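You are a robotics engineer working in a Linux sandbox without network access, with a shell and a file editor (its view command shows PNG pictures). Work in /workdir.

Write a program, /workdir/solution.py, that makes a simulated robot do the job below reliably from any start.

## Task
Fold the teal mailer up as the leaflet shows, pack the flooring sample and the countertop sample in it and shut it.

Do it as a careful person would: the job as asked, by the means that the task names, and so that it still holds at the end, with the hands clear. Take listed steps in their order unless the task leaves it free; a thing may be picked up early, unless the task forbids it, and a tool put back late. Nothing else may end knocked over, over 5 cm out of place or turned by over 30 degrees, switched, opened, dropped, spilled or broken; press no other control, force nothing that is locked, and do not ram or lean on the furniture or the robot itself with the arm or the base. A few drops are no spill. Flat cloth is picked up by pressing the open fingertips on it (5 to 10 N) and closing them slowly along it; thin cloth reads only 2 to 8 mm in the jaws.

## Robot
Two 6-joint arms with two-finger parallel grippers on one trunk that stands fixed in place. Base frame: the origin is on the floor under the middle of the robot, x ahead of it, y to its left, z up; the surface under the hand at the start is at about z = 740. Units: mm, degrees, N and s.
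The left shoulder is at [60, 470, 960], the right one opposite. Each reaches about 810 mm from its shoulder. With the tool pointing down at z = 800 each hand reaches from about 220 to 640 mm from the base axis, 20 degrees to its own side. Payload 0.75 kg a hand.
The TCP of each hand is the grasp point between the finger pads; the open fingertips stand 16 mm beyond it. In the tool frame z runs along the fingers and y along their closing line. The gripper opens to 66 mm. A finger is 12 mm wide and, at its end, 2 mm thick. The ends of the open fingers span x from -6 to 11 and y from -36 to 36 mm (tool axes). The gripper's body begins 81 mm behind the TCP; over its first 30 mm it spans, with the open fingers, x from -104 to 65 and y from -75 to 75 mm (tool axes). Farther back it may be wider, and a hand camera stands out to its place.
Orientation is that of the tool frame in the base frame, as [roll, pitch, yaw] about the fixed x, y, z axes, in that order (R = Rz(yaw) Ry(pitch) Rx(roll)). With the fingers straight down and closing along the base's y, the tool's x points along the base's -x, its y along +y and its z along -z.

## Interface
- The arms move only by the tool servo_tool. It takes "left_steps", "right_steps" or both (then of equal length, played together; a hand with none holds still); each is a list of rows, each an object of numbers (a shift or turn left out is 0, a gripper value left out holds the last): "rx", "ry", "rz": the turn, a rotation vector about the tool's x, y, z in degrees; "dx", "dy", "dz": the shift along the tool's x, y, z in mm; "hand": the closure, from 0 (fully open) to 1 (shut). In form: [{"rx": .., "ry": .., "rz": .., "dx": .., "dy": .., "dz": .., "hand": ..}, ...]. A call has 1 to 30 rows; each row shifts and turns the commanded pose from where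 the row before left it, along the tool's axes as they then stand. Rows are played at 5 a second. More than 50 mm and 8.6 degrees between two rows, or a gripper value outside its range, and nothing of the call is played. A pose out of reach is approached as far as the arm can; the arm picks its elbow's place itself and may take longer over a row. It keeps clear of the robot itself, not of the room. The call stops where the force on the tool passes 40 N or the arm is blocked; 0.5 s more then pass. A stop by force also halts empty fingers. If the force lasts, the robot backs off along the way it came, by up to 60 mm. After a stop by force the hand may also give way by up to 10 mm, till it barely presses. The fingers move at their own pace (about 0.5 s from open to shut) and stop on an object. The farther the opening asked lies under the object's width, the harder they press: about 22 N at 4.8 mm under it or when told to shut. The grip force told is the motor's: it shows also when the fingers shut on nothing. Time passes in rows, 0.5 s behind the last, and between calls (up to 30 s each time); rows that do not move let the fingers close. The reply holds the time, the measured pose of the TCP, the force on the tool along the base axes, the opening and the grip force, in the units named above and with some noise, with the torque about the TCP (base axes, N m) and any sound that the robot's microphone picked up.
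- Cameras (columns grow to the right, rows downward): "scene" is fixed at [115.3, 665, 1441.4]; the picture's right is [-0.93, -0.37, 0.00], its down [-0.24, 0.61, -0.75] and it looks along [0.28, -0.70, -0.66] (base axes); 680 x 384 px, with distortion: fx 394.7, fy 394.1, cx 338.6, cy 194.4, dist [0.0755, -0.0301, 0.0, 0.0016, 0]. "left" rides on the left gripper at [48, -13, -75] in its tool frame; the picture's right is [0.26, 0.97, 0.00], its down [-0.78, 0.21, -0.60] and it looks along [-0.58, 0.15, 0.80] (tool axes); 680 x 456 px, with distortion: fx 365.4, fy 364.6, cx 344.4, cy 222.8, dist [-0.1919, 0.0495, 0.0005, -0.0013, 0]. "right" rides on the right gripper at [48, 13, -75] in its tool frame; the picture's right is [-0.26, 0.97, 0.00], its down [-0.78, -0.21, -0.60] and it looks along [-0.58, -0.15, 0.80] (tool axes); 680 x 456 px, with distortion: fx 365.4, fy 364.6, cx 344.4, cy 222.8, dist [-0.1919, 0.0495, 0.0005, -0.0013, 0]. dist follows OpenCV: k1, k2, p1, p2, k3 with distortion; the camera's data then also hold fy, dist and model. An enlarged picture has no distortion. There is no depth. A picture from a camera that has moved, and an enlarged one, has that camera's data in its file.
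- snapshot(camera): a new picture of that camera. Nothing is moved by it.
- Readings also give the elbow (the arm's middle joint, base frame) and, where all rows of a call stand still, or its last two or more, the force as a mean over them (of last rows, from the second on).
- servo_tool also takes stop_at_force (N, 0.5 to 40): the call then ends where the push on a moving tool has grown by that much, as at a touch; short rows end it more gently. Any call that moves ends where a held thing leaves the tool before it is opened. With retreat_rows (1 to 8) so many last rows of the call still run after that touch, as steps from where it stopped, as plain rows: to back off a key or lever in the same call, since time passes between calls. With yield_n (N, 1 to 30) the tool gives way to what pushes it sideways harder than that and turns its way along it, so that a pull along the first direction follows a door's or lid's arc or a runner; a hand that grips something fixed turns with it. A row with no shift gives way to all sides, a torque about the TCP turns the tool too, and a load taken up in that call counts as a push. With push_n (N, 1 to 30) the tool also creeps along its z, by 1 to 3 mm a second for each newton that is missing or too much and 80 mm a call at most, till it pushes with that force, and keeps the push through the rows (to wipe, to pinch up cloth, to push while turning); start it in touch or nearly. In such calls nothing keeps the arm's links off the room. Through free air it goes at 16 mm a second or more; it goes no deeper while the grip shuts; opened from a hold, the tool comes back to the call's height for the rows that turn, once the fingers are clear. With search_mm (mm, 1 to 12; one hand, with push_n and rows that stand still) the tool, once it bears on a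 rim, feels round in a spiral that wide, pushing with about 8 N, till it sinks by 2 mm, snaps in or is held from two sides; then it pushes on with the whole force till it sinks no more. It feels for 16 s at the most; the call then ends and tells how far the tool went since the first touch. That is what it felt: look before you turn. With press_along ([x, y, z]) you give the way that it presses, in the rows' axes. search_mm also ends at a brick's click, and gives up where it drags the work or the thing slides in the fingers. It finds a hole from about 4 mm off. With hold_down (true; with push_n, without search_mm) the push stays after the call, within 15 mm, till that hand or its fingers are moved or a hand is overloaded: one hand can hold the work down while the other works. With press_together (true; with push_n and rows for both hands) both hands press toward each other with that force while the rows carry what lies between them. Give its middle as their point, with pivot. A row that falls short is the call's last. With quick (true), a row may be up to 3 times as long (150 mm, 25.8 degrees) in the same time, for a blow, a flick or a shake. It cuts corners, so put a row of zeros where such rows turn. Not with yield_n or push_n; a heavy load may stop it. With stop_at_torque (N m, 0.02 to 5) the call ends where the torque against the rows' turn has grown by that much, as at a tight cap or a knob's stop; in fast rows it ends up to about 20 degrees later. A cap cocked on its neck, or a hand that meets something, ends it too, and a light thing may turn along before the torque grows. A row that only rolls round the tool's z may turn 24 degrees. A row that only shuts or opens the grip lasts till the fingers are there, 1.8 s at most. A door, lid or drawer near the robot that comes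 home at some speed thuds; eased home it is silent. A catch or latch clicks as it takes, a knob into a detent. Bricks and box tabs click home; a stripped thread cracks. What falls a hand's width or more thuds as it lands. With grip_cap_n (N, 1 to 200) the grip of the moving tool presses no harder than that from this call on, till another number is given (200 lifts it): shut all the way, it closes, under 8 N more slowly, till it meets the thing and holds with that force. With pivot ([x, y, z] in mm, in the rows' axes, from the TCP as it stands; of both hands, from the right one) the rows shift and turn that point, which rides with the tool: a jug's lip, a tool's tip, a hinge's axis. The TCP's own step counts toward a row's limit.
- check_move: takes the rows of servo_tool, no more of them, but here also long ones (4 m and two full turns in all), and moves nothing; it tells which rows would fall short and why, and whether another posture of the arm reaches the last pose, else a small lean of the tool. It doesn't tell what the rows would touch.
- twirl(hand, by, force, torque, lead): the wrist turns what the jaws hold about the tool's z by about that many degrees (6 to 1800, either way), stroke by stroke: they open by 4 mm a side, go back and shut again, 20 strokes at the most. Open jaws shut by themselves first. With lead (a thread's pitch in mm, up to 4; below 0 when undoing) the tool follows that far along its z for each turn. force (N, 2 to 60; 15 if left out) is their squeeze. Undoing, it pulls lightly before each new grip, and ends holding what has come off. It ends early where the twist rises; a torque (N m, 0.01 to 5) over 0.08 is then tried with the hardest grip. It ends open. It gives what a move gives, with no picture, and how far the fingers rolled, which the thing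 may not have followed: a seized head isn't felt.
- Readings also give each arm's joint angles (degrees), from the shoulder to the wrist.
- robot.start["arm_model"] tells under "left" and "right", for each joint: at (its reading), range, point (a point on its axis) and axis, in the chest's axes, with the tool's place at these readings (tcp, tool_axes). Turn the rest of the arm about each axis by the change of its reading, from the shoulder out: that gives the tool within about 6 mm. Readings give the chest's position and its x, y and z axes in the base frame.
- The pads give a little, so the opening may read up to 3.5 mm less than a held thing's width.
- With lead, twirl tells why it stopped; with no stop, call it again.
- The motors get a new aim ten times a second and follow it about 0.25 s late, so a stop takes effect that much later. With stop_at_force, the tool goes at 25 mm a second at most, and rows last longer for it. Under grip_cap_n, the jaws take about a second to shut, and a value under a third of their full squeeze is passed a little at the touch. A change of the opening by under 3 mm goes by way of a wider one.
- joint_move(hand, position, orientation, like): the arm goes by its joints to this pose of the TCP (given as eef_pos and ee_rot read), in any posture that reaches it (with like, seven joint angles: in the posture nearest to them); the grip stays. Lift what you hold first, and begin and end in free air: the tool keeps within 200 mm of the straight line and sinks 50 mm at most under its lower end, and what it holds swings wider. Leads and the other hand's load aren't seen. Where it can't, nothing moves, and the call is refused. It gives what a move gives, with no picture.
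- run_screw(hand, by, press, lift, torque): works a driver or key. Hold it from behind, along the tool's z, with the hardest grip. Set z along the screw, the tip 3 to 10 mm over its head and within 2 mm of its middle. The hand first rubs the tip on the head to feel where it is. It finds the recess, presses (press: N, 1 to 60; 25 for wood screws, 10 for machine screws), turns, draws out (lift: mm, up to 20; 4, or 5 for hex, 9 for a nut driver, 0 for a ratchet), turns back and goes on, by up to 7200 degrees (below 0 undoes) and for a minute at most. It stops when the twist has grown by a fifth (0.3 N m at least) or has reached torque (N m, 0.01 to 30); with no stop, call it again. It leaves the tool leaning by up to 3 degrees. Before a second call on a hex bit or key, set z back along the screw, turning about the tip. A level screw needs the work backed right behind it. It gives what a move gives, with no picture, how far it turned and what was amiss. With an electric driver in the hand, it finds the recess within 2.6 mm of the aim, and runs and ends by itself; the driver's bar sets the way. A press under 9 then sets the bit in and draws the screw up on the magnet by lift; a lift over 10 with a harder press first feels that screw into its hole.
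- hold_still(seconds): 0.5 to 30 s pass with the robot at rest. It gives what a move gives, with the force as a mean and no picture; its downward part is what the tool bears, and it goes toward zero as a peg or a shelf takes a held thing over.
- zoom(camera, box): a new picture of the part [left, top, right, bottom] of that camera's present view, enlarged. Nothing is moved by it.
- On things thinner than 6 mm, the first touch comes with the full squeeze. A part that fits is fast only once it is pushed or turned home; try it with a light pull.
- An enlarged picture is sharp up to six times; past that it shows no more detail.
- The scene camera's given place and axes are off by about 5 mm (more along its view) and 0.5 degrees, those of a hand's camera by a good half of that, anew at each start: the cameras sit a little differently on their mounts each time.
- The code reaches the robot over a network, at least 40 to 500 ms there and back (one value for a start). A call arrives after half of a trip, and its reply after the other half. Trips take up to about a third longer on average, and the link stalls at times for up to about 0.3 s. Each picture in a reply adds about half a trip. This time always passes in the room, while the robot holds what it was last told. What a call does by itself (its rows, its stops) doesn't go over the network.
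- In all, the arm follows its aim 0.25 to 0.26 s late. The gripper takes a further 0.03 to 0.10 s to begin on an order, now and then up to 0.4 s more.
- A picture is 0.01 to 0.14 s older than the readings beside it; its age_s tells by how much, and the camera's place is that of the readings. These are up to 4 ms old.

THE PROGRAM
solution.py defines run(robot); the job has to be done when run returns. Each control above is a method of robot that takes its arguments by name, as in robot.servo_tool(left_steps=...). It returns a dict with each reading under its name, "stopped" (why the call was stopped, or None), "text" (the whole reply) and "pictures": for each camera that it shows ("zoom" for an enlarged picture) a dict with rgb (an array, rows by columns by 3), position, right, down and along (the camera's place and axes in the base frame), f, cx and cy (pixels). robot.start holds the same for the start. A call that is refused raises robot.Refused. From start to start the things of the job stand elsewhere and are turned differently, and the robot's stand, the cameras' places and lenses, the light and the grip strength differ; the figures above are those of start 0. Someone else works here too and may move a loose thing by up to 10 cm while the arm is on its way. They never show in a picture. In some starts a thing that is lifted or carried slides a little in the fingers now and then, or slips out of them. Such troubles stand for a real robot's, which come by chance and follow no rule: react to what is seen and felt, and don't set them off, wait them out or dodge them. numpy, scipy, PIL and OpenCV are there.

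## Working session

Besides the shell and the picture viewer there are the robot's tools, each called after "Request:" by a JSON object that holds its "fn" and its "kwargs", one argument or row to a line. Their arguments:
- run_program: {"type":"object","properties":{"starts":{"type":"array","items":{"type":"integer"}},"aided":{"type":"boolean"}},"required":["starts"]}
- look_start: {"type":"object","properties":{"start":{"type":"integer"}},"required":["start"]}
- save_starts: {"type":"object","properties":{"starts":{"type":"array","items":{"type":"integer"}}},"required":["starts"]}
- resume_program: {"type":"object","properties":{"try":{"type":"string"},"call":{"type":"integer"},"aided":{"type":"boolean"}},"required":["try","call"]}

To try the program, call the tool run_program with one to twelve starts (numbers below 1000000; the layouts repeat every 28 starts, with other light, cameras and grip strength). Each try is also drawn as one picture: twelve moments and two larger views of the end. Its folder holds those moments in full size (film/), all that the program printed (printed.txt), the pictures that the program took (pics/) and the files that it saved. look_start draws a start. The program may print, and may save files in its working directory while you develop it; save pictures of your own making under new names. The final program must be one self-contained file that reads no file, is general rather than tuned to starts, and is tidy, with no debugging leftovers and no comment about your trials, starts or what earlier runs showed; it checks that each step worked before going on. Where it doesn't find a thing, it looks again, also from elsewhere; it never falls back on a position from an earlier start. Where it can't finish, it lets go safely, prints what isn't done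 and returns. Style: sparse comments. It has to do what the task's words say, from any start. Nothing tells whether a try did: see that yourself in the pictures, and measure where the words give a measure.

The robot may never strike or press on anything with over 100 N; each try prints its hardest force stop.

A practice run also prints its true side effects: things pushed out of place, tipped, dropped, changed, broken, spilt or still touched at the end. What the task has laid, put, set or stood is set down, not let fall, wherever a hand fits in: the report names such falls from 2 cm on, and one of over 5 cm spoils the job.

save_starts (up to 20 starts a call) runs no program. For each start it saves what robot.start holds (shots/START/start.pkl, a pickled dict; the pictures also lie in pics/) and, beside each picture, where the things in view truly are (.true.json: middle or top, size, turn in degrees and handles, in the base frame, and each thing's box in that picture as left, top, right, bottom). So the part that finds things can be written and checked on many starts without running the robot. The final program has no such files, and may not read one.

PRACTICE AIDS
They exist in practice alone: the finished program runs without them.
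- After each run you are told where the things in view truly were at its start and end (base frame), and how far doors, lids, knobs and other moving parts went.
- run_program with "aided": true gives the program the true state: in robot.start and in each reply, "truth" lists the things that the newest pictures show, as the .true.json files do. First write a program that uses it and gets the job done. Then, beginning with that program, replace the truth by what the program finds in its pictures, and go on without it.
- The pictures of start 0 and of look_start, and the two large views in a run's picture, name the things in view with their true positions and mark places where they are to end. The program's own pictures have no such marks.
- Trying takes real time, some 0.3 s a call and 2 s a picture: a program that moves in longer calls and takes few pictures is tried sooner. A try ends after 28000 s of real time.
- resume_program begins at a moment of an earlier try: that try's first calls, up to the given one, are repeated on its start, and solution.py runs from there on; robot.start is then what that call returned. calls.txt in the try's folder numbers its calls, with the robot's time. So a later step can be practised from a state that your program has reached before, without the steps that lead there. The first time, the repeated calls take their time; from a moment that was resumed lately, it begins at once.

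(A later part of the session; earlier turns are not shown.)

```bash
cd /workdir; ls -ld --time-style=full-iso runs/01[1-4]*/{solution.py,printed.txt,film} | cut -c40-
```

```text
1 19:54:50.683572688 +0000 runs/011_start1/film
1 19:54:43.435572438 +0000 runs/011_start1/printed.txt
1 19:54:06.250149395 +0000 runs/011_start1/solution.py
1 19:54:49.995572664 +0000 runs/011_start2/film
1 19:54:42.731712991 +0000 runs/011_start2/printed.txt
1 19:54:05.311910908 +0000 runs/011_start2/solution.py
1 19:54:51.087572702 +0000 runs/011_start3/film
1 19:54:43.959572456 +0000 runs/011_start3/printed.txt
1 19:54:06.404268863 +0000 runs/011_start3/solution.py
1 19:54:52.887572764 +0000 runs/011_start4/film
1 19:54:45.711572516 +0000 runs/011_start4/printed.txt
1 19:54:05.987754822 +0000 runs/011_start4/solution.py
```

```bash
cd /workdir && ls dev runs && wc -l dev/*.py
```

```text
dev:
D4.pkl
a1.py
a2.py
a3.py
a4.py
a5.py
a6.py
a7.py
a8.py
a9.py
blank.png
e1.py
e2.py
e3.py
e4.py
e5.py
e5b.py
e6.py
geo.py
lib0.py
lib1.py
mk.py
mont.py
ov.py
ov0.png
ov1.png
t.png

runs:
003_start0
004_start4
005_start4
006_start4
007_start4
008_start4
009_start4
010_start4
011_start1
011_start2
011_start3
011_start4
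    8 dev/a1.py
   12 dev/a2.py
   18 dev/a3.py
   19 dev/a4.py
   22 dev/a5.py
   14 dev/a6.py
    8 dev/a7.py
   20 dev/a8.py
   12 dev/a9.py
   23 dev/e1.py
   19 dev/e2.py
   13 dev/e3.py
   14 dev/e4.py
   16 dev/e5.py
   14 dev/e5b.py
   12 dev/e6.py
   89 dev/geo.py
   54 dev/lib0.py
  144 dev/lib1.py
    6 dev/mk.py
   12 dev/mont.py
   16 dev/ov.py
  565 total
```

```bash
cd /workdir && cat dev/lib1.py && cat dev/mk.py && cat dev/geo.py
```

```text
import numpy as np, cv2, time, pickle
from scipy.spatial.transform import Rotation as Rot
np.set_printoptions(precision=1,suppress=True,linewidth=200)
SIDE={'left':1,'right':-1}
FLANGE=np.array([[0,0,1],[0,1,0],[-1,0,0.]])
def unit(v):
    v=np.asarray(v,float); return v/np.linalg.norm(v)
def rot(axis,deg): return Rot.from_rotvec(unit(axis)*np.radians(deg)).as_matrix()
def frame(z,x=None,y=None):
    z=unit(z)
    if x is not None:
        x=np.asarray(x,float); x=unit(x-z*(x@z)); y=np.cross(z,x)
    else:
        y=np.asarray(y,float); y=unit(y-z*(y@z)); x=np.cross(y,z)
    return np.c_[x,y,z]
def Rx(a): c,s=np.cos(a),np.sin(a); return np.array([[1,0,0],[0,c,-s],[0,s,c]])
def Ry(a): c,s=np.cos(a),np.sin(a); return np.array([[c,0,s],[0,1,0],[-s,0,c]])
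def Rz(a): c,s=np.cos(a),np.sin(a); return np.array([[c,-s,0],[s,c,0],[0,0,1]])
def fk(side,q):
    sg=SIDE[side]; q=np.radians(q)
    R=Rz(-sg*q[0])@Ry(q[1]); p=np.array([60,470*sg,960.])+R@[59.55,0,300]
    R=R@Ry(q[2]-np.pi/2); p=p+R[:,0]*300
    R=R@Rx(-sg*q[3])@Ry(q[4])@Rx(-sg*q[5])
    return p+R[:,0]*199.8,R@FLANGE
def ik(side,p,R,near):
    sg=SIDE[side]
    w=p-R[:,2]*199.8-[60,470*sg,960]; a=np.arctan2(w[1],w[0]); r=np.hypot(w[0],w[1]); L1=np.hypot(59.55,300); off=np.arctan2(59.55,300)
    d=np.hypot(r,w[2]); e=np.arccos(np.clip((d*d-L1*L1-9e4)/(600*L1),-1,1))
    q2=np.arctan2(r,w[2])-np.arctan2(300*np.sin(e),L1+300*np.cos(e))-off; q3=e+off
    M=(Rz(a)@Ry(q2+q3-np.pi/2)).T@R@FLANGE.T
    b=np.arccos(np.clip(M[0,0],-1,1)); a4=np.arctan2(M[1,0],-M[2,0]); a6=np.arctan2(M[0,1],M[0,2])
    c=[np.degrees([-sg*a,q2,q3,-sg*x,y,-sg*z]) for x,y,z in ((a4,b,a6),(a4+np.pi,-b,a6+np.pi))]
    c=[near+(k-near+180)%360-180 for k in c]
    return min(c,key=lambda k:np.abs(k-near).sum())
def pose(r,h): return np.array(r[h+'_eef_pos'],float), Rot.from_euler('xyz',r[h+'_ee_rot'],degrees=True).as_matrix()
LOG=[]
BAND=np.array([.15,1.05,.4,.25,.3,.3]); SAG=np.array([0,.25,.25,0,0,0]); GIVE=np.array([.2,.25,.12,.8,.42,1.])
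TIP=np.array([5.5,0,16.])
class Arm:
    def __init__(s,h,r):
        s.h=h; s.tip=TIP.copy(); s.off=np.zeros(6); s.read(r); s.cmd=pose(r,h); s.qc=s.q.copy(); s.qd=s.q.copy(); s.lead=np.zeros(6); s.load=np.zeros(6); s.grip=1-r[h+'_finger_gap']/66.1; s.grip=float(np.clip(s.grip,0,1))
    def read(s,r):
        s.q=ik(s.h,*pose(r,s.h),np.array(r[s.h+'_joint angles'])[[0,1,3,4,5,6]]); s.F=np.array(r[s.h+'_contact_force']); s.gap=r[s.h+'_finger_gap']
    def true(s,q=None):
        p,R=fk(s.h,(s.q if q is None else q)+s.off); return p+R@s.tip,R
    def joints(s,p,R): return ik(s.h,p-R@s.tip,R,s.qd+s.off)-s.off
    def jac(s,q=None):
        q=s.q if q is None else q; p=s.true(q)[0]
        return np.array([(s.true(q+d*.01)[0]-p)/np.radians(.01) for d in np.eye(6)]).T
    def row(s,qc):
        p,R=fk(s.h,qc); p0,R0=s.cmd; d=R0.T@(p-p0); w=np.degrees(Rot.from_matrix(R0.T@R).as_rotvec()); s.cmd=(p,R); s.qc=qc
        return dict(dx=d[0],dy=d[1],dz=d[2],rx=w[0],ry=w[1],rz=w[2],hand=s.grip)
    def rows(s,way,step,turn):
        out=[]; p,R=s.true(s.qd)
        for w in way:
            p1=np.asarray(w[0],float); R1=R if w[1] is None else w[1]
            rv=Rot.from_matrix(R.T@R1).as_rotvec(); g0=s.grip; g1=w[2] if len(w)>2 else g0
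            n=int(max(1,np.ceil(np.linalg.norm(p1-p)/step),np.ceil(np.degrees(np.linalg.norm(rv))/turn)))
            for t in np.arange(1,n+1)/n:
                q=s.joints(p+(p1-p)*t,R@Rot.from_rotvec(rv*t).as_matrix()); s.grip=float(g0+(g1-g0)*t)
                s.lead=np.clip(s.lead+4*(q-s.qd),-BAND,BAND); s.qd=q
                out.append(s.row(q+s.lead-SAG+s.load))
            p,R=p1,R1
        return out
class Bot:
    def __init__(s,robot):
        s.n=0; s.robot=robot; s.r=robot.start; s.a={h:Arm(h,s.r) for h in SIDE}
    def play(s,rows,rest=0,**kw):
        n=max(map(len,rows.values()))+rest
        for h in rows: rows[h]+=[dict(hand=s.a[h].grip)]*(n-len(rows[h]))
        for i in range(0,n,30):
            s.n+=1; s.r=s.robot.servo_tool(**{h+'_steps':v[i:i+30] for h,v in rows.items()},**kw)
            extra=[l for l in s.r['text'].split('\n') if not l.startswith(('t:','stop','left_','right_','chest','left joints','right joints'))]
            if s.r['stopped'] or extra: print('  !!',s.r['stopped'],extra)
            if s.r['stopped']: break
        for h,a in s.a.items():
            a.read(s.r)
            if s.r['stopped'] and h in rows: a.cmd=pose(s.r,h); a.qc=a.q.copy(); a.qd=a.q.copy(); a.lead=SAG.copy(); a.load=np.zeros(6)
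        LOG.append(('state',s.n,pickle.dumps(({h:vars(a) for h,a in s.a.items()},s.c,s.M))))
        LOG.append(('go',{h:a.cmd for h,a in s.a.items()},{k:v for k,v in s.r.items() if k!='pictures'}))
        return s.r
    def go(s,left=None,right=None,step=35,turn=7,rest=0,**kw):
        return s.play({h:s.a[h].rows(w,step,turn) for h,w in (('left',left),('right',right)) if w is not None},rest,**kw)
    def settle(s,*hs,tol=.8,n=4):
        for _ in range(n):
            rows={}
            for h in hs:
                a=s.a[h]
                if np.linalg.norm(a.true()[0]-a.true(a.qd)[0])>tol:
                    e=a.qd-a.q; load=a.qc-a.q+SAG
                    slack=np.clip(.8*BAND-load*np.sign(e),0,None)*np.sign(e)*(np.abs(e)>.06)
                    rows[h]=[a.row(a.qc+e+slack)]; a.lead=a.qc-a.qd+SAG
            if not rows: break
            s.play(rows)
    def touch(s,h,d=(0,0,-1),far=20,step=1.5,rise=4):
        a=s.a[h]; d=unit(d); p,R=a.true(a.qd); base=[]
        for k in range(1,int(far/step)+1):
            s.go(**{h:[(p+d*k*step,R)]}); f=-a.F@d
            if len(base)>=2 and f>np.median(base[-3:])+rise:
                a.qd=a.q.copy(); return a.true()[0]
            base.append(f)
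    def press(s,h,F):
        a=s.a[h]; a.load=GIVE*(a.jac().T@np.asarray(F,float))/1000
        s.play({h:[a.row(a.qd+a.lead-SAG+a.load)]})
    def place(s,r):
        m=thing(r,'teal mailer')
        if m: s.c=np.array([*m['centre'][:2],740.]); s.M=rot((0,0,1),m['yaw'])
    def show(s,h,tag=''):
        a=s.a[h]; p,R=a.true(); c,C=a.true(a.qd)
        f=lambda v:'(%s)'%' '.join('%.1f'%x for x in v); print(s.n,tag,h[0],'tip',f(s.local(p)),'e',f(s.M.T@(p-c)),'F',f(s.M.T@a.F),angles(s.r),*(['gap',a.gap] if 1<a.gap<64 else []))
    def F(s,z,**k): return frame(s.M@z,**{a:s.M@v for a,v in k.items()})
    def local(s,p): return s.M.T@(p-s.c)
    def world(s,u,v,z): return s.c+s.M@[u,v,z]
    def snap(s,cam,tag=''):
        s.n+=1; r=s.robot.snapshot(camera=cam); LOG.append(('pic',tag,cam,r['pictures'][cam],{k:v for k,v in s.r.items() if k!='pictures'},r.get('truth'))); return r
    def zoom(s,cam,box,tag=''):
        s.n+=1; r=s.robot.zoom(camera=cam,box=[int(b) for b in box]); LOG.append(('zoom',tag,cam,r['pictures']['zoom'],{k:v for k,v in s.r.items() if k!='pictures'},r.get('truth'))); return r
    def watch(s,P=None,size=330):
        c=s.robot.start['pictures'].get('scene',SCENE) if 'pictures' in s.robot.start else SCENE
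        q=np.array([c['right'],c['down'],c['along']])@((s.world(0,30,40) if P is None else P)-c['position']); x,y=q[:2]/q[2]*c['f']+[c['cx'],c['cy']]; w=size/2/q[2]*c['f']
        r=s.zoom('scene',[max(0,x-w),max(0,y-w*.6),min(679,x+w),min(383,y+w*.6)]); print('   ',angles(r)); return r
SCENE=None
def angles(r):
    T=r.get('truth') or []; m=thing(r,'teal mailer')
    short=lambda n:''.join(w[0] for w in n.split()[2:])+('g' if n.endswith('wing') else '')
    return ('M%d,%d,%d/%d/%d '%(*m['centre'],m['yaw'],m['tilt']) if m else '')+' '.join(sorted(f"{short(t['name'])}={t['now']:.0f}" for t in T if 'now' in t and 'mailer' in t['name'] and abs(t['now'])>.5))
def thing(r,name):
    for t in r.get('truth') or []:
        if t['name']==name: return t
def start4(robot):
    global SCENE
    SCENE=dict(SCENE4)
    b=Bot(robot); b.c=np.array([339,38,740.]); b.M=rot((0,0,1),-88.8)
    b.a['left'].off=np.array([1.1,.4,-.6,-1.9,-.6,-.2]); b.a['right'].off=np.array([-.4,1.1,-1.1,0,1.4,-3.7])
    if RESUME:
        b.n,st=RESUME; A,b.c,b.M=pickle.loads(st)
        for h in A: vars(b.a[h]).update(A[h])
    return b
RESUME=None
def run(robot):
    t0=time.time()
    try: main(robot)
    finally: print('real',round(time.time()-t0)); pickle.dump(LOG,open('log.pkl','wb'))
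SCENE4={k:np.array(v) for k,v in {'position': [249.2, -635.4, 1550.5], 'right': [0.9766, -0.2153, 0.0], 'down': [-0.1613, -0.7319, -0.662], 'along': [0.1425, 0.6465, -0.7495], 'f': 371.8, 'cx': 338.6, 'cy': 194.4} .items()}
import sys,pickle,glob
src=open('dev/lib1.py').read()+''.join(open(f'dev/{f}.py').read() for f in sys.argv[1].split(','))
if len(sys.argv)>2:
    d=glob.glob(f'runs/{int(sys.argv[2]):03d}_*')[0]; st=[l for l in pickle.load(open(d+'/log.pkl','rb')) if l[0]=='state' and l[1]<=int(sys.argv[3])][-1]
    src+=f'RESUME=({int(sys.argv[3])},{st[2]!r})\n'; print(d,st[1])
open('solution.py','w').write(src)
import numpy as np, cv2, pickle
from scipy.spatial.transform import Rotation as Rot
np.set_printoptions(precision=1,suppress=True,linewidth=200)
def proj(pic,P):
    P=np.asarray(P,float); C=np.c_[pic['right'],pic['down'],pic['along']]
    q=(P-pic['position'])@C; x=q[...,0]/q[...,2]; y=q[...,1]/q[...,2]
    if 'dist' in pic:
        k1,k2,p1,p2,k3=pic['dist']; r2=x*x+y*y; g=1+k1*r2+k2*r2*r2+k3*r2**3
        x,y=x*g+2*p1*x*y+p2*(r2+2*x*x), y*g+p1*(r2+2*y*y)+2*p2*x*y
    return np.stack([pic['f']*x+pic['cx'],pic.get('fy',pic['f'])*y+pic['cy']],-1)
def ortho(pic,c,yaw,z=743,box=(-250,250,-150,310),s=2):
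    u=np.array([np.cos(np.radians(yaw)),np.sin(np.radians(yaw)),0]); v=np.array([-u[1],u[0],0])
    U,V=np.meshgrid(np.arange(box[0],box[1],1/s),np.arange(box[3],box[2],-1/s))
    P=np.array([c[0],c[1],z])+U[...,None]*u+V[...,None]*v
    m=proj(pic,P).astype(np.float32)
    return cv2.remap(pic['rgb'],m[...,0],m[...,1],cv2.INTER_CUBIC)
from scipy.ndimage import map_coordinates
from scipy.optimize import least_squares
HALF=[(10.5,-121.6),(90,-121.6),(90,-119),(114.5,-118.8),(140.2,-103.5),(140.2,-61),None,(143,-58),(158.3,-58),(158.3,-53.8),(226,-51.2),(226,-43),None,(226,-17),(226,17),None,(226,43),(226,51.2),(158.3,53.8),(158.3,58),(143,58),None,(140.2,61),(140.2,103.5),(114.5,118.5),(100,118.5),None,(100,129),(111,137.3),(122.5,149.5),(136.5,169),(136.5,204),(81.8,225),(81.8,231),(77,231),(77,268),(74.5,277),(70.3,283),(64.6,287.4),(56,290),(0,290)]
def samples(step=4):
    P=[];N=[]
    for a,b in zip(HALF,HALF[1:]):
        if a is None or b is None: continue
        a=np.array(a,float);b=np.array(b,float);L=np.linalg.norm(b-a)
        if L<7: continue
        t=(b-a)/L;n=np.array([t[1],-t[0]]);k=max(1,int((L-3)/step))
        for s in (np.arange(k)+.5)/k*(L-3)+1.5:
            for m in (1,-1): P.append((a+t*s)*[m,1]);N.append(n*[m,1])
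    return np.array(P),np.array(N)
def tealness(rgb):
    f=rgb.astype(np.float32)+6
    return np.log(f[...,1]/f[...,0])
def camfix(pic,x):
    R=Rot.from_rotvec(np.radians(x[3:6])).as_matrix()
    q=dict(pic); q['position']=pic['position']+x[:3]
    C=np.c_[pic['right'],pic['down'],pic['along']]; u,_,vt=np.linalg.svd(C); C=R@u@vt
    q['right'],q['down'],q['along']=C.T
    return q
def fitcam(pic,c,yaw,x=None,ztop=742.6):
    P,N=samples(); a=np.radians(yaw); M=np.array([[np.cos(a),np.sin(a),0],[-np.sin(a),np.cos(a),0]])
    W=P@M+[c[0],c[1],ztop]; Nw=N@M
    T=cv2.GaussianBlur(tealness(pic['rgb']),(0,0),.8); V=cv2.GaussianBlur(pic['rgb'].astype(np.float32).mean(2),(0,0),.8)
    h,w=T.shape; x=np.zeros(6) if x is None else x
    for rad in (45,35,25,15,10,6,4,3,3):
        q=camfix(pic,x); p=proj(q,W); t=proj(q,W+np.cross([0,0,1],Nw))-p; t/=np.linalg.norm(t,axis=1)[:,None]
        n=np.c_[t[:,1],-t[:,0]]; n*=np.sign(((proj(q,W+Nw)-p)*n).sum(1))[:,None]
        s=np.arange(-rad-4,rad+4.1,.5); S=p[:,None]+n[:,None]*s[None,:,None]
        t=map_coordinates(T,[S[...,1],S[...,0]],order=1,cval=np.nan); v=map_coordinates(V,[S[...,1],S[...,0]],order=1,cval=np.nan)
        g=t[:,6:-10]-t[:,10:-6]; ok=(t[:,:-16]>.5)&(t[:,16:]<.35)&(v[:,16:]>.85*v[:,:-16])
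        g=np.where(ok,np.nan_to_num(g),0); k=g.argmax(1); good=g.max(1)>.12
        E=(p+n*s[8:-8][k][:,None])[good]; n=n[good]; Wg=W[good]
        f=lambda x: np.r_[((proj(camfix(pic,x),Wg)-E)*n).sum(1),x[:3]/(8 if rad<12 else 1),x[3:]/5]
        r=least_squares(f,x,loss='cauchy',f_scale=max(.7,rad/5)); x=r.x
    fitcam.last=(Wg,E,n,np.nonzero(good)[0],r.fun[:-6])
    return x,good.sum(),np.median(np.abs(r.fun[:-6]))
def fk(side,q):
    """q degrees (6). returns tcp, R, joint points, joint axes"""
    sg=1 if side=='left' else -1
    q=np.radians(q); Rz=lambda a:Rot.from_rotvec([0,0,a]).as_matrix(); Ry=lambda a:Rot.from_rotvec([0,a,0]).as_matrix(); Rx=lambda a:Rot.from_rotvec([a,0,0]).as_matrix()
    p=np.array([60,470*sg,960.]); P=[];A=[]
    R=Rz(-sg*q[0]); P.append(p);A.append(np.array([0,0,-sg*1.]))
    P.append(p);A.append(R[:,1]); R=R@Ry(q[1]); p=p+R@[59.55,0,300]
    P.append(p);A.append(R[:,1]); R=R@Ry(q[2]-np.pi/2); p=p+R@[300,0,0]
    P.append(p);A.append(-sg*R[:,0]); R=R@Rx(-sg*q[3])
    P.append(p);A.append(R[:,1]); R=R@Ry(q[4])
    P.append(p);A.append(-sg*R[:,0]); R=R@Rx(-sg*q[5]); p=p+R@[199.8,0,0]
    return p,R@np.array([[0,0,1],[0,1,0],[-1,0,0.]]),np.array(P),np.array(A)

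def rays(pic,px):
    px=np.asarray(px,float).reshape(-1,1,2); K=np.array([[pic['f'],0,pic['cx']],[0,pic.get('fy',pic['f']),pic['cy']],[0,0,1]])
    n=cv2.undistortPointsIter(px,K,np.asarray(pic.get('dist',np.zeros(5)),float),None,None,(3,50,1e-9)).reshape(-1,2)
    return np.c_[n,np.ones(len(n))]@np.array([pic['right'],pic['down'],pic['along']])
def onplane(pic,px,z):
    d=rays(pic,px); return pic['position']+d*((z-pic['position'][2])/d[:,2])[:,None]
def toolcam(pic,r,h):
    p=np.array(r[h+'_eef_pos']); R=Rot.from_euler('xyz',r[h+'_ee_rot'],degrees=True).as_matrix()
    o=dict(pic); o['position']=R.T@(pic['position']-p)
    for k in ('right','down','along'): o[k]=R.T@pic[k]
    return o
def ik(side,p,R,near):
    sg=1 if side=='left' else -1
    w=p-R[:,2]*199.8-[60,470*sg,960]; a=np.arctan2(w[1],w[0]); r=np.hypot(w[0],w[1]); L1=np.hypot(59.55,300); off=np.arctan2(59.55,300)
    d=np.hypot(r,w[2]); e=np.arccos(np.clip((d*d-L1*L1-9e4)/(600*L1),-1,1))
    q2=np.arctan2(r,w[2])-np.arctan2(300*np.sin(e),L1+300*np.cos(e))-off; q3=e+off
    B=Rot.from_euler('ZY',[a,q2+q3-np.pi/2]).as_matrix(); M=B.T@R@np.array([[0,0,1],[0,1,0],[-1,0,0.]]).T
    b=np.arccos(np.clip(M[0,0],-1,1)); a4=np.arctan2(M[1,0],-M[2,0]); a6=np.arctan2(M[0,1],M[0,2])
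    c=[np.degrees([-sg*a,q2,q3,-sg*x,y,-sg*z]) for x,y,z in ((a4,b,a6),(a4+np.pi,-b,a6+np.pi))]
    c=[near+(k-near+180)%360-180 for k in c]
    return min(c,key=lambda k:np.abs(k-near).sum())
```

View /workdir/start0/pics/000_scene.png

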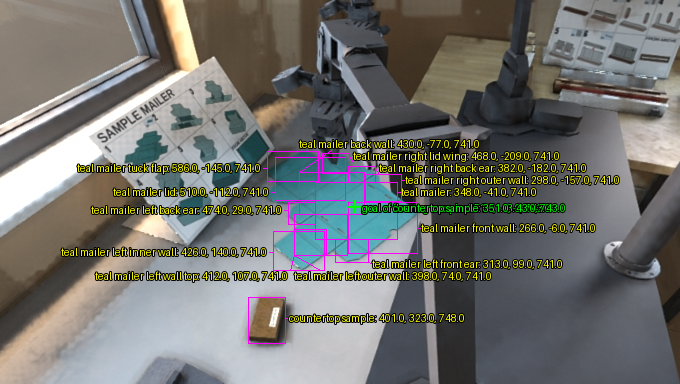

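```bash
cd /workdir && for f in e3 e4 e5 e5b e6 a7; do echo "## $f"; cat dev/$f.py; done; cat runs/008_start4/printed.txt | head -40; cat runs/010_start4/printed.txt | head -30
```

```text
## e3
def main(robot):
    b=start4(robot); W=b.world; F=b.F
    Rl=F((.5,0,-.86),x=(-1,0,0))
    b.a['right'].tip=np.array([5.5,-34,16])
    b.go(left=[(W(-20,0,100),Rl,1),(W(-20,0,14),Rl)]); b.touch('left'); b.show('left'); b.press('left',(0,0,-15)); b.show('left')
    for t in (50,30,10):
        s,c=np.sin(np.radians(t)),np.cos(np.radians(t)); Rr=F((-s,0,-c),x=(0,-1,0)); b.a['right'].load*=0
        b.go(right=[(W(240,0,60),Rr,0),(W(240,0,7),Rr)]); z0=b.touch('right')[2]-740; b.show('right',t); b.press('right',(0,0,-3))
        for u,z in ((232,0),(229,0),(226,0),(224,0),(222,0),(222,2),(221,5),(220,9),(219,14),(215,25)):
            b.go(right=[(W(u,0,z+z0),Rr)],step=2); b.show('right',(u,z))
            if z in(5,25): r=b.watch(W(200,0,10),150); b.place(r)
            if (u,z) in ((222,0),(221,5)): b.snap('right')
        if max(abs(t['now']) for t in r['truth'] if 'now' in t)>3: break
## e4
def main(robot):
    b=start4(robot); W=b.world; F=b.F
    Rr=F((-.5,0,-.86),x=(0,-1,0)); a=b.a['right']
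    b.go(right=[(W(260,0,60),Rr,1)])
    q0=a.qd.copy(); out=[]
    def rec(tag):
        out.append((tag,a.qc.copy(),a.q.copy(),a.F.copy(),np.array(b.r['right_wrist_torque'])))
    for j in range(6):
        q=q0.copy(); b.play({'right':[a.row(q.copy())]})
        for d in [1]*7+[-1]*14+[1]*10:
            q[j]+=d*(.4 if j in(1,3,5) else .25); b.play({'right':[a.row(q.copy())]}); rec(j)
    for z in list(range(12,-26,-3))+list(range(-21,13,3)):
        b.play({'right':[a.row(a.joints(W(260,0,z),Rr))]}); rec(z+100)
    pickle.dump(out,open('id.pkl','wb'))
## e5
def main(robot):
    b=start4(robot); W=b.world; F=b.F; L=b.a['left']; A=b.a['right']
    Rl=F((.64,0,-.77),x=(-1,0,0)); Rr=F((0,-.17,-1),x=(1,0,0))
    b.go(left=[(W(-55,35,100),Rl,1),(W(-55,35,11),Rl)],right=[(W(45,-100,100),Rr,1),(W(45,-100,40),Rr),(W(45,-131,30),Rr),(W(45,-131,8),Rr)]); b.touch('left'); b.press('left',(0,0,-10)); b.show('left'); b.place(b.r)
    def arc(th,r): return W(45,-56.6-r*np.cos(np.radians(th)),z0+r*np.sin(np.radians(th)))
    z0=b.touch('right')[2]-740; b.show('right'); b.press('right',(0,0,-2))
    p=b.touch('right',b.M@(0,1,0),step=1.5,rise=5); b.show('right','edge'); r=-b.local(p)[1]-56.6-2.5
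    for th in (3,8,15,25,35,45):
        b.go(right=[(arc(th,r),Rr)],step=3); b.show('right',th)
    b.go(right=[(arc(45,r+15),Rr),(arc(20,r+10),Rr),(arc(2,r+8),Rr)],step=10); b.show('right','released')
    b.go(right=[(arc(3,r-12),Rr)],step=5); b.show('right','under')
    for th in (60,90,110,130,150,170):
        b.go(right=[(arc(t,50),Rr) for t in np.arange(15,th+1,5)],step=10); b.show('right',th)
        b.go(right=[(arc(t,50),Rr) for t in np.arange(th,10,-15)],step=15); b.show('right','released')
    b.go(right=[],rest=25); b.show('right','later')
    b.watch()
## e5b
def main(robot):
    b=start4(robot); W=b.world; F=b.F; L=b.a['left']; A=b.a['right']
    Rl=F((.64,0,-.77),x=(-1,0,0)); Rr=F((0,-.17,-1),x=(1,0,0))
    def arc(th,r): return W(45,-56.6-r*np.cos(np.radians(th)),z0+r*np.sin(np.radians(th)))
    z0=-3; r=65+2-3; b.place(b.r)
    for th in (3,8,15,25,35,45):
        b.go(right=[(arc(th,r),Rr)],step=3); b.show('right',th)
    b.go(right=[(arc(45,r+15),Rr),(arc(20,r+10),Rr),(arc(2,r+8),Rr)],step=10); b.show('right','released')
    b.go(right=[(arc(3,r-12),Rr)],step=5); b.show('right','under')
    for th in (60,90,110,130,150,170):
        b.go(right=[(arc(t,50),Rr) for t in np.arange(15,th+1,5)],step=10); b.show('right',th)
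        b.go(right=[(arc(t,50),Rr) for t in np.arange(th,10,-15)],step=15); b.show('right','released')
    b.go(right=[],rest=25); b.show('right','later')
    b.watch()
## e6
def main(robot):
    b=Bot(robot); b.c=np.array([320,0,740.]); b.M=rot((0,0,1),-90); rng=np.random.default_rng(1)
    for k in range(8):
        ways={}
        for h,sg in SIDE.items():
            t=rng.uniform(0,.8); p=np.array([rng.uniform(280,420),sg*rng.uniform(150,330) if (k%2==0)==(sg>0) else sg*rng.uniform(0,60),rng.uniform(830,880)])
            if abs(p[1])>100: p[1]=sg*rng.uniform(290,340)
            ways[h]=(p,frame((0,-sg*t,-1),x=(-1,sg*rng.uniform(0,2),0)))
        b.go(**{h:[w] for h,w in ways.items()})
        d=unit(rng.normal(size=3))*20; w=rot(rng.normal(size=3),6)
        b.go(**{h:[(p+d,w@R)] for h,(p,R) in ways.items()},step=7)
        b.go(**{h:[(p,R)] for h,(p,R) in ways.items()},step=7)
## a7
import sys,pickle,numpy as np,glob
np.set_printoptions(precision=2,suppress=True,linewidth=200)
h=sys.argv[1]
for t in sys.argv[2:]:
  for l in pickle.load(open(glob.glob(f'runs/{int(t):03d}_*')[0]+'/log.pkl','rb')):
    if l[0]=='state':
        a=pickle.loads(l[2])[0][h]
        if l[1] in (1,2,11,13,15,17,18,20,22,24,26,28) or l[1]>31: print(l[1],'q-qc',a['q']-a['qc'],'lead',a['lead'],*([a['q'].round()] if l[1] in(1,41) else []))
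 l t 13.5 tip [-16.    3.6   4.3] err [0. 0. 0.] F [-6.1 -5.  10.5] gap 0.2
 l t 14.4 tip [-15.3   4.8   4.1] err [ 0.8  1.2 -0.2] F [-10.1  -8.6  21. ] gap 0.2
50 r t 25.4 tip [237.1   3.4  -2.1] err [0. 0. 0.] F [ 5.2 -6.5 13.1] gap 65.6
(232, 0) r t 27.9 tip [233.    3.3  -2. ] err [1.  3.3 0.1] F [ 7.1 -2.6  4.9] gap 65.5
(229, 0) r t 29.0 tip [230.3   3.1  -1.6] err [1.3 3.1 0.5] F [ 7.6 -6.6  2.5] gap 65.9
(226, 0) r t 30.1 tip [229.9   3.2  -1.7] err [3.9 3.2 0.4] F [14.8 -5.9  8.8] gap 65.9
(224, 0) r t 31.1 tip [229.6   3.5  -2. ] err [5.6 3.5 0.1] F [20.2 -9.9 16. ] gap 65.9
(222, 0) r t 32.0 tip [229.5   3.6  -2. ] err [7.5 3.6 0.1] F [ 24.6 -12.5  21.6] gap 65.9
(222, 2) r t 33.5 tip [229.5   3.7  -1.8] err [ 7.5  3.7 -1.7] F [17.8 -3.3  5.7] gap 66.0
(221, 5) r t 34.6 tip [229.7   3.5  -1.7] err [ 8.7  3.5 -4.6] F [12.6  0.9 -3.6] gap 66.0
    M[343.0, 34.0, 741.0] -89.0 t0 
(220, 9) r t 36.6 tip [225.6   0.5   0.8] err [ 5.6  0.5 -6.1] F [ 9.1 -3.2 -5.7] gap 66.0
(219, 14) r t 37.9 tip [224.9   1.6   5. ] err [ 5.9  1.6 -6.9] F [11.   2.9 -7.2] gap 66.0
(215, 25) r t 39.8 tip [222.5   2.5  17.9] err [ 7.5  2.5 -5. ] F [13.5 -2.2 -4. ] gap 66.0
    M[343.0, 35.0, 741.0] -89.0 t0 riw=9 rwt=8
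33 3 r tip (43.1 -123.0 -2.8) e (-1.9 -2.4 -3.2) F (-13.2 4.2 -2.6) M343,35,741/-89/0 
34 8 r tip (45.7 -121.8 -0.3) e (0.7 -1.8 -6.2) F (-9.2 1.8 -4.6) M344,35,741/-89/0 
35 15 r tip (48.4 -117.3 6.9) e (3.4 1.1 -6.7) F (2.1 -1.1 -4.7) M344,35,741/-89/0 
36 25 r tip (47.0 -112.9 17.6) e (2.0 1.7 -6.4) F (-0.5 -0.3 -5.3) M344,35,741/-89/0 
37 35 r tip (47.2 -107.5 27.0) e (2.2 1.5 -6.7) F (-1.4 0.0 -5.1) M344,35,741/-89/0 
38 45 r tip (47.5 -100.8 34.9) e (2.5 1.0 -7.3) F (1.1 -0.6 -4.7) M344,35,741/-89/0 
39 released r tip (45.0 -127.1 -2.2) e (0.0 1.5 -1.7) F (-2.5 1.2 3.7) M344,35,741/-89/0 
40 under r tip (44.8 -118.5 -2.2) e (-0.2 -9.9 -1.9) F (13.8 -13.2 6.4) M347,36,741/-89/0 
41 60 r tip (47.7 -80.6 33.2) e (2.7 1.0 -7.1) F (2.6 -2.0 -3.5) M351,35,741/-86/0 
42 released r tip (43.7 -103.7 9.2) e (-1.3 1.2 -0.7) F (-1.9 1.1 2.7) M351,35,741/-86/0 
43 90 r tip (45.1 -55.2 44.1) e (0.1 1.4 -2.9) F (10.2 -6.3 0.9) M351,35,741/-86/0 
44 released r tip (43.4 -103.8 9.1) e (-1.6 1.1 -0.8) F (-2.5 1.8 2.5) M351,35,741/-86/0 
45 110 r tip (45.6 -39.0 41.7) e (0.6 0.5 -2.3) F (11.3 -7.6 1.8) M351,35,741/-86/0 
46 released r tip (44.1 -102.0 11.9) e (-0.9 1.6 -2.2) F (-1.5 2.9 2.5) M351,35,741/-86/0 
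47 130 r tip (41.7 -28.0 34.1) e (-3.3 -3.6 -1.2) F (14.1 -12.3 3.5) M351,35,741/-86/0 
48 released r tip (43.5 -100.4 15.8) e (-1.5 1.5 -2.3) F (-2.8 1.2 3.4) M351,35,741/-86/0 
49 150 r tip (36.8 -22.0 25.0) e (-8.2 -8.7 3.0) F (11.7 -14.0 7.5) M352,36,741/-86/0 
50 released r tip (42.7 -103.1 9.2) e (-2.3 1.8 -0.8) F (-2.4 1.5 3.3) M352,36,741/-86/0 
52 170 r tip (43.3 -6.4 3.4) e (-1.7 0.9 -2.3) F (10.1 -6.7 2.2) M354,36,741/-86/0 
53 released r tip (41.5 -102.5 12.9) e (-3.5 1.1 -1.2) F (-2.8 0.9 2.1) M354,36,741/-86/0 
54 later r tip (42.6 -103.4 11.0) e (-2.4 0.2 -3.1) F (-0.2 0.9 3.3) M354,36,741/-86/0 
    M354,36,741/-86/0 
real 110
```

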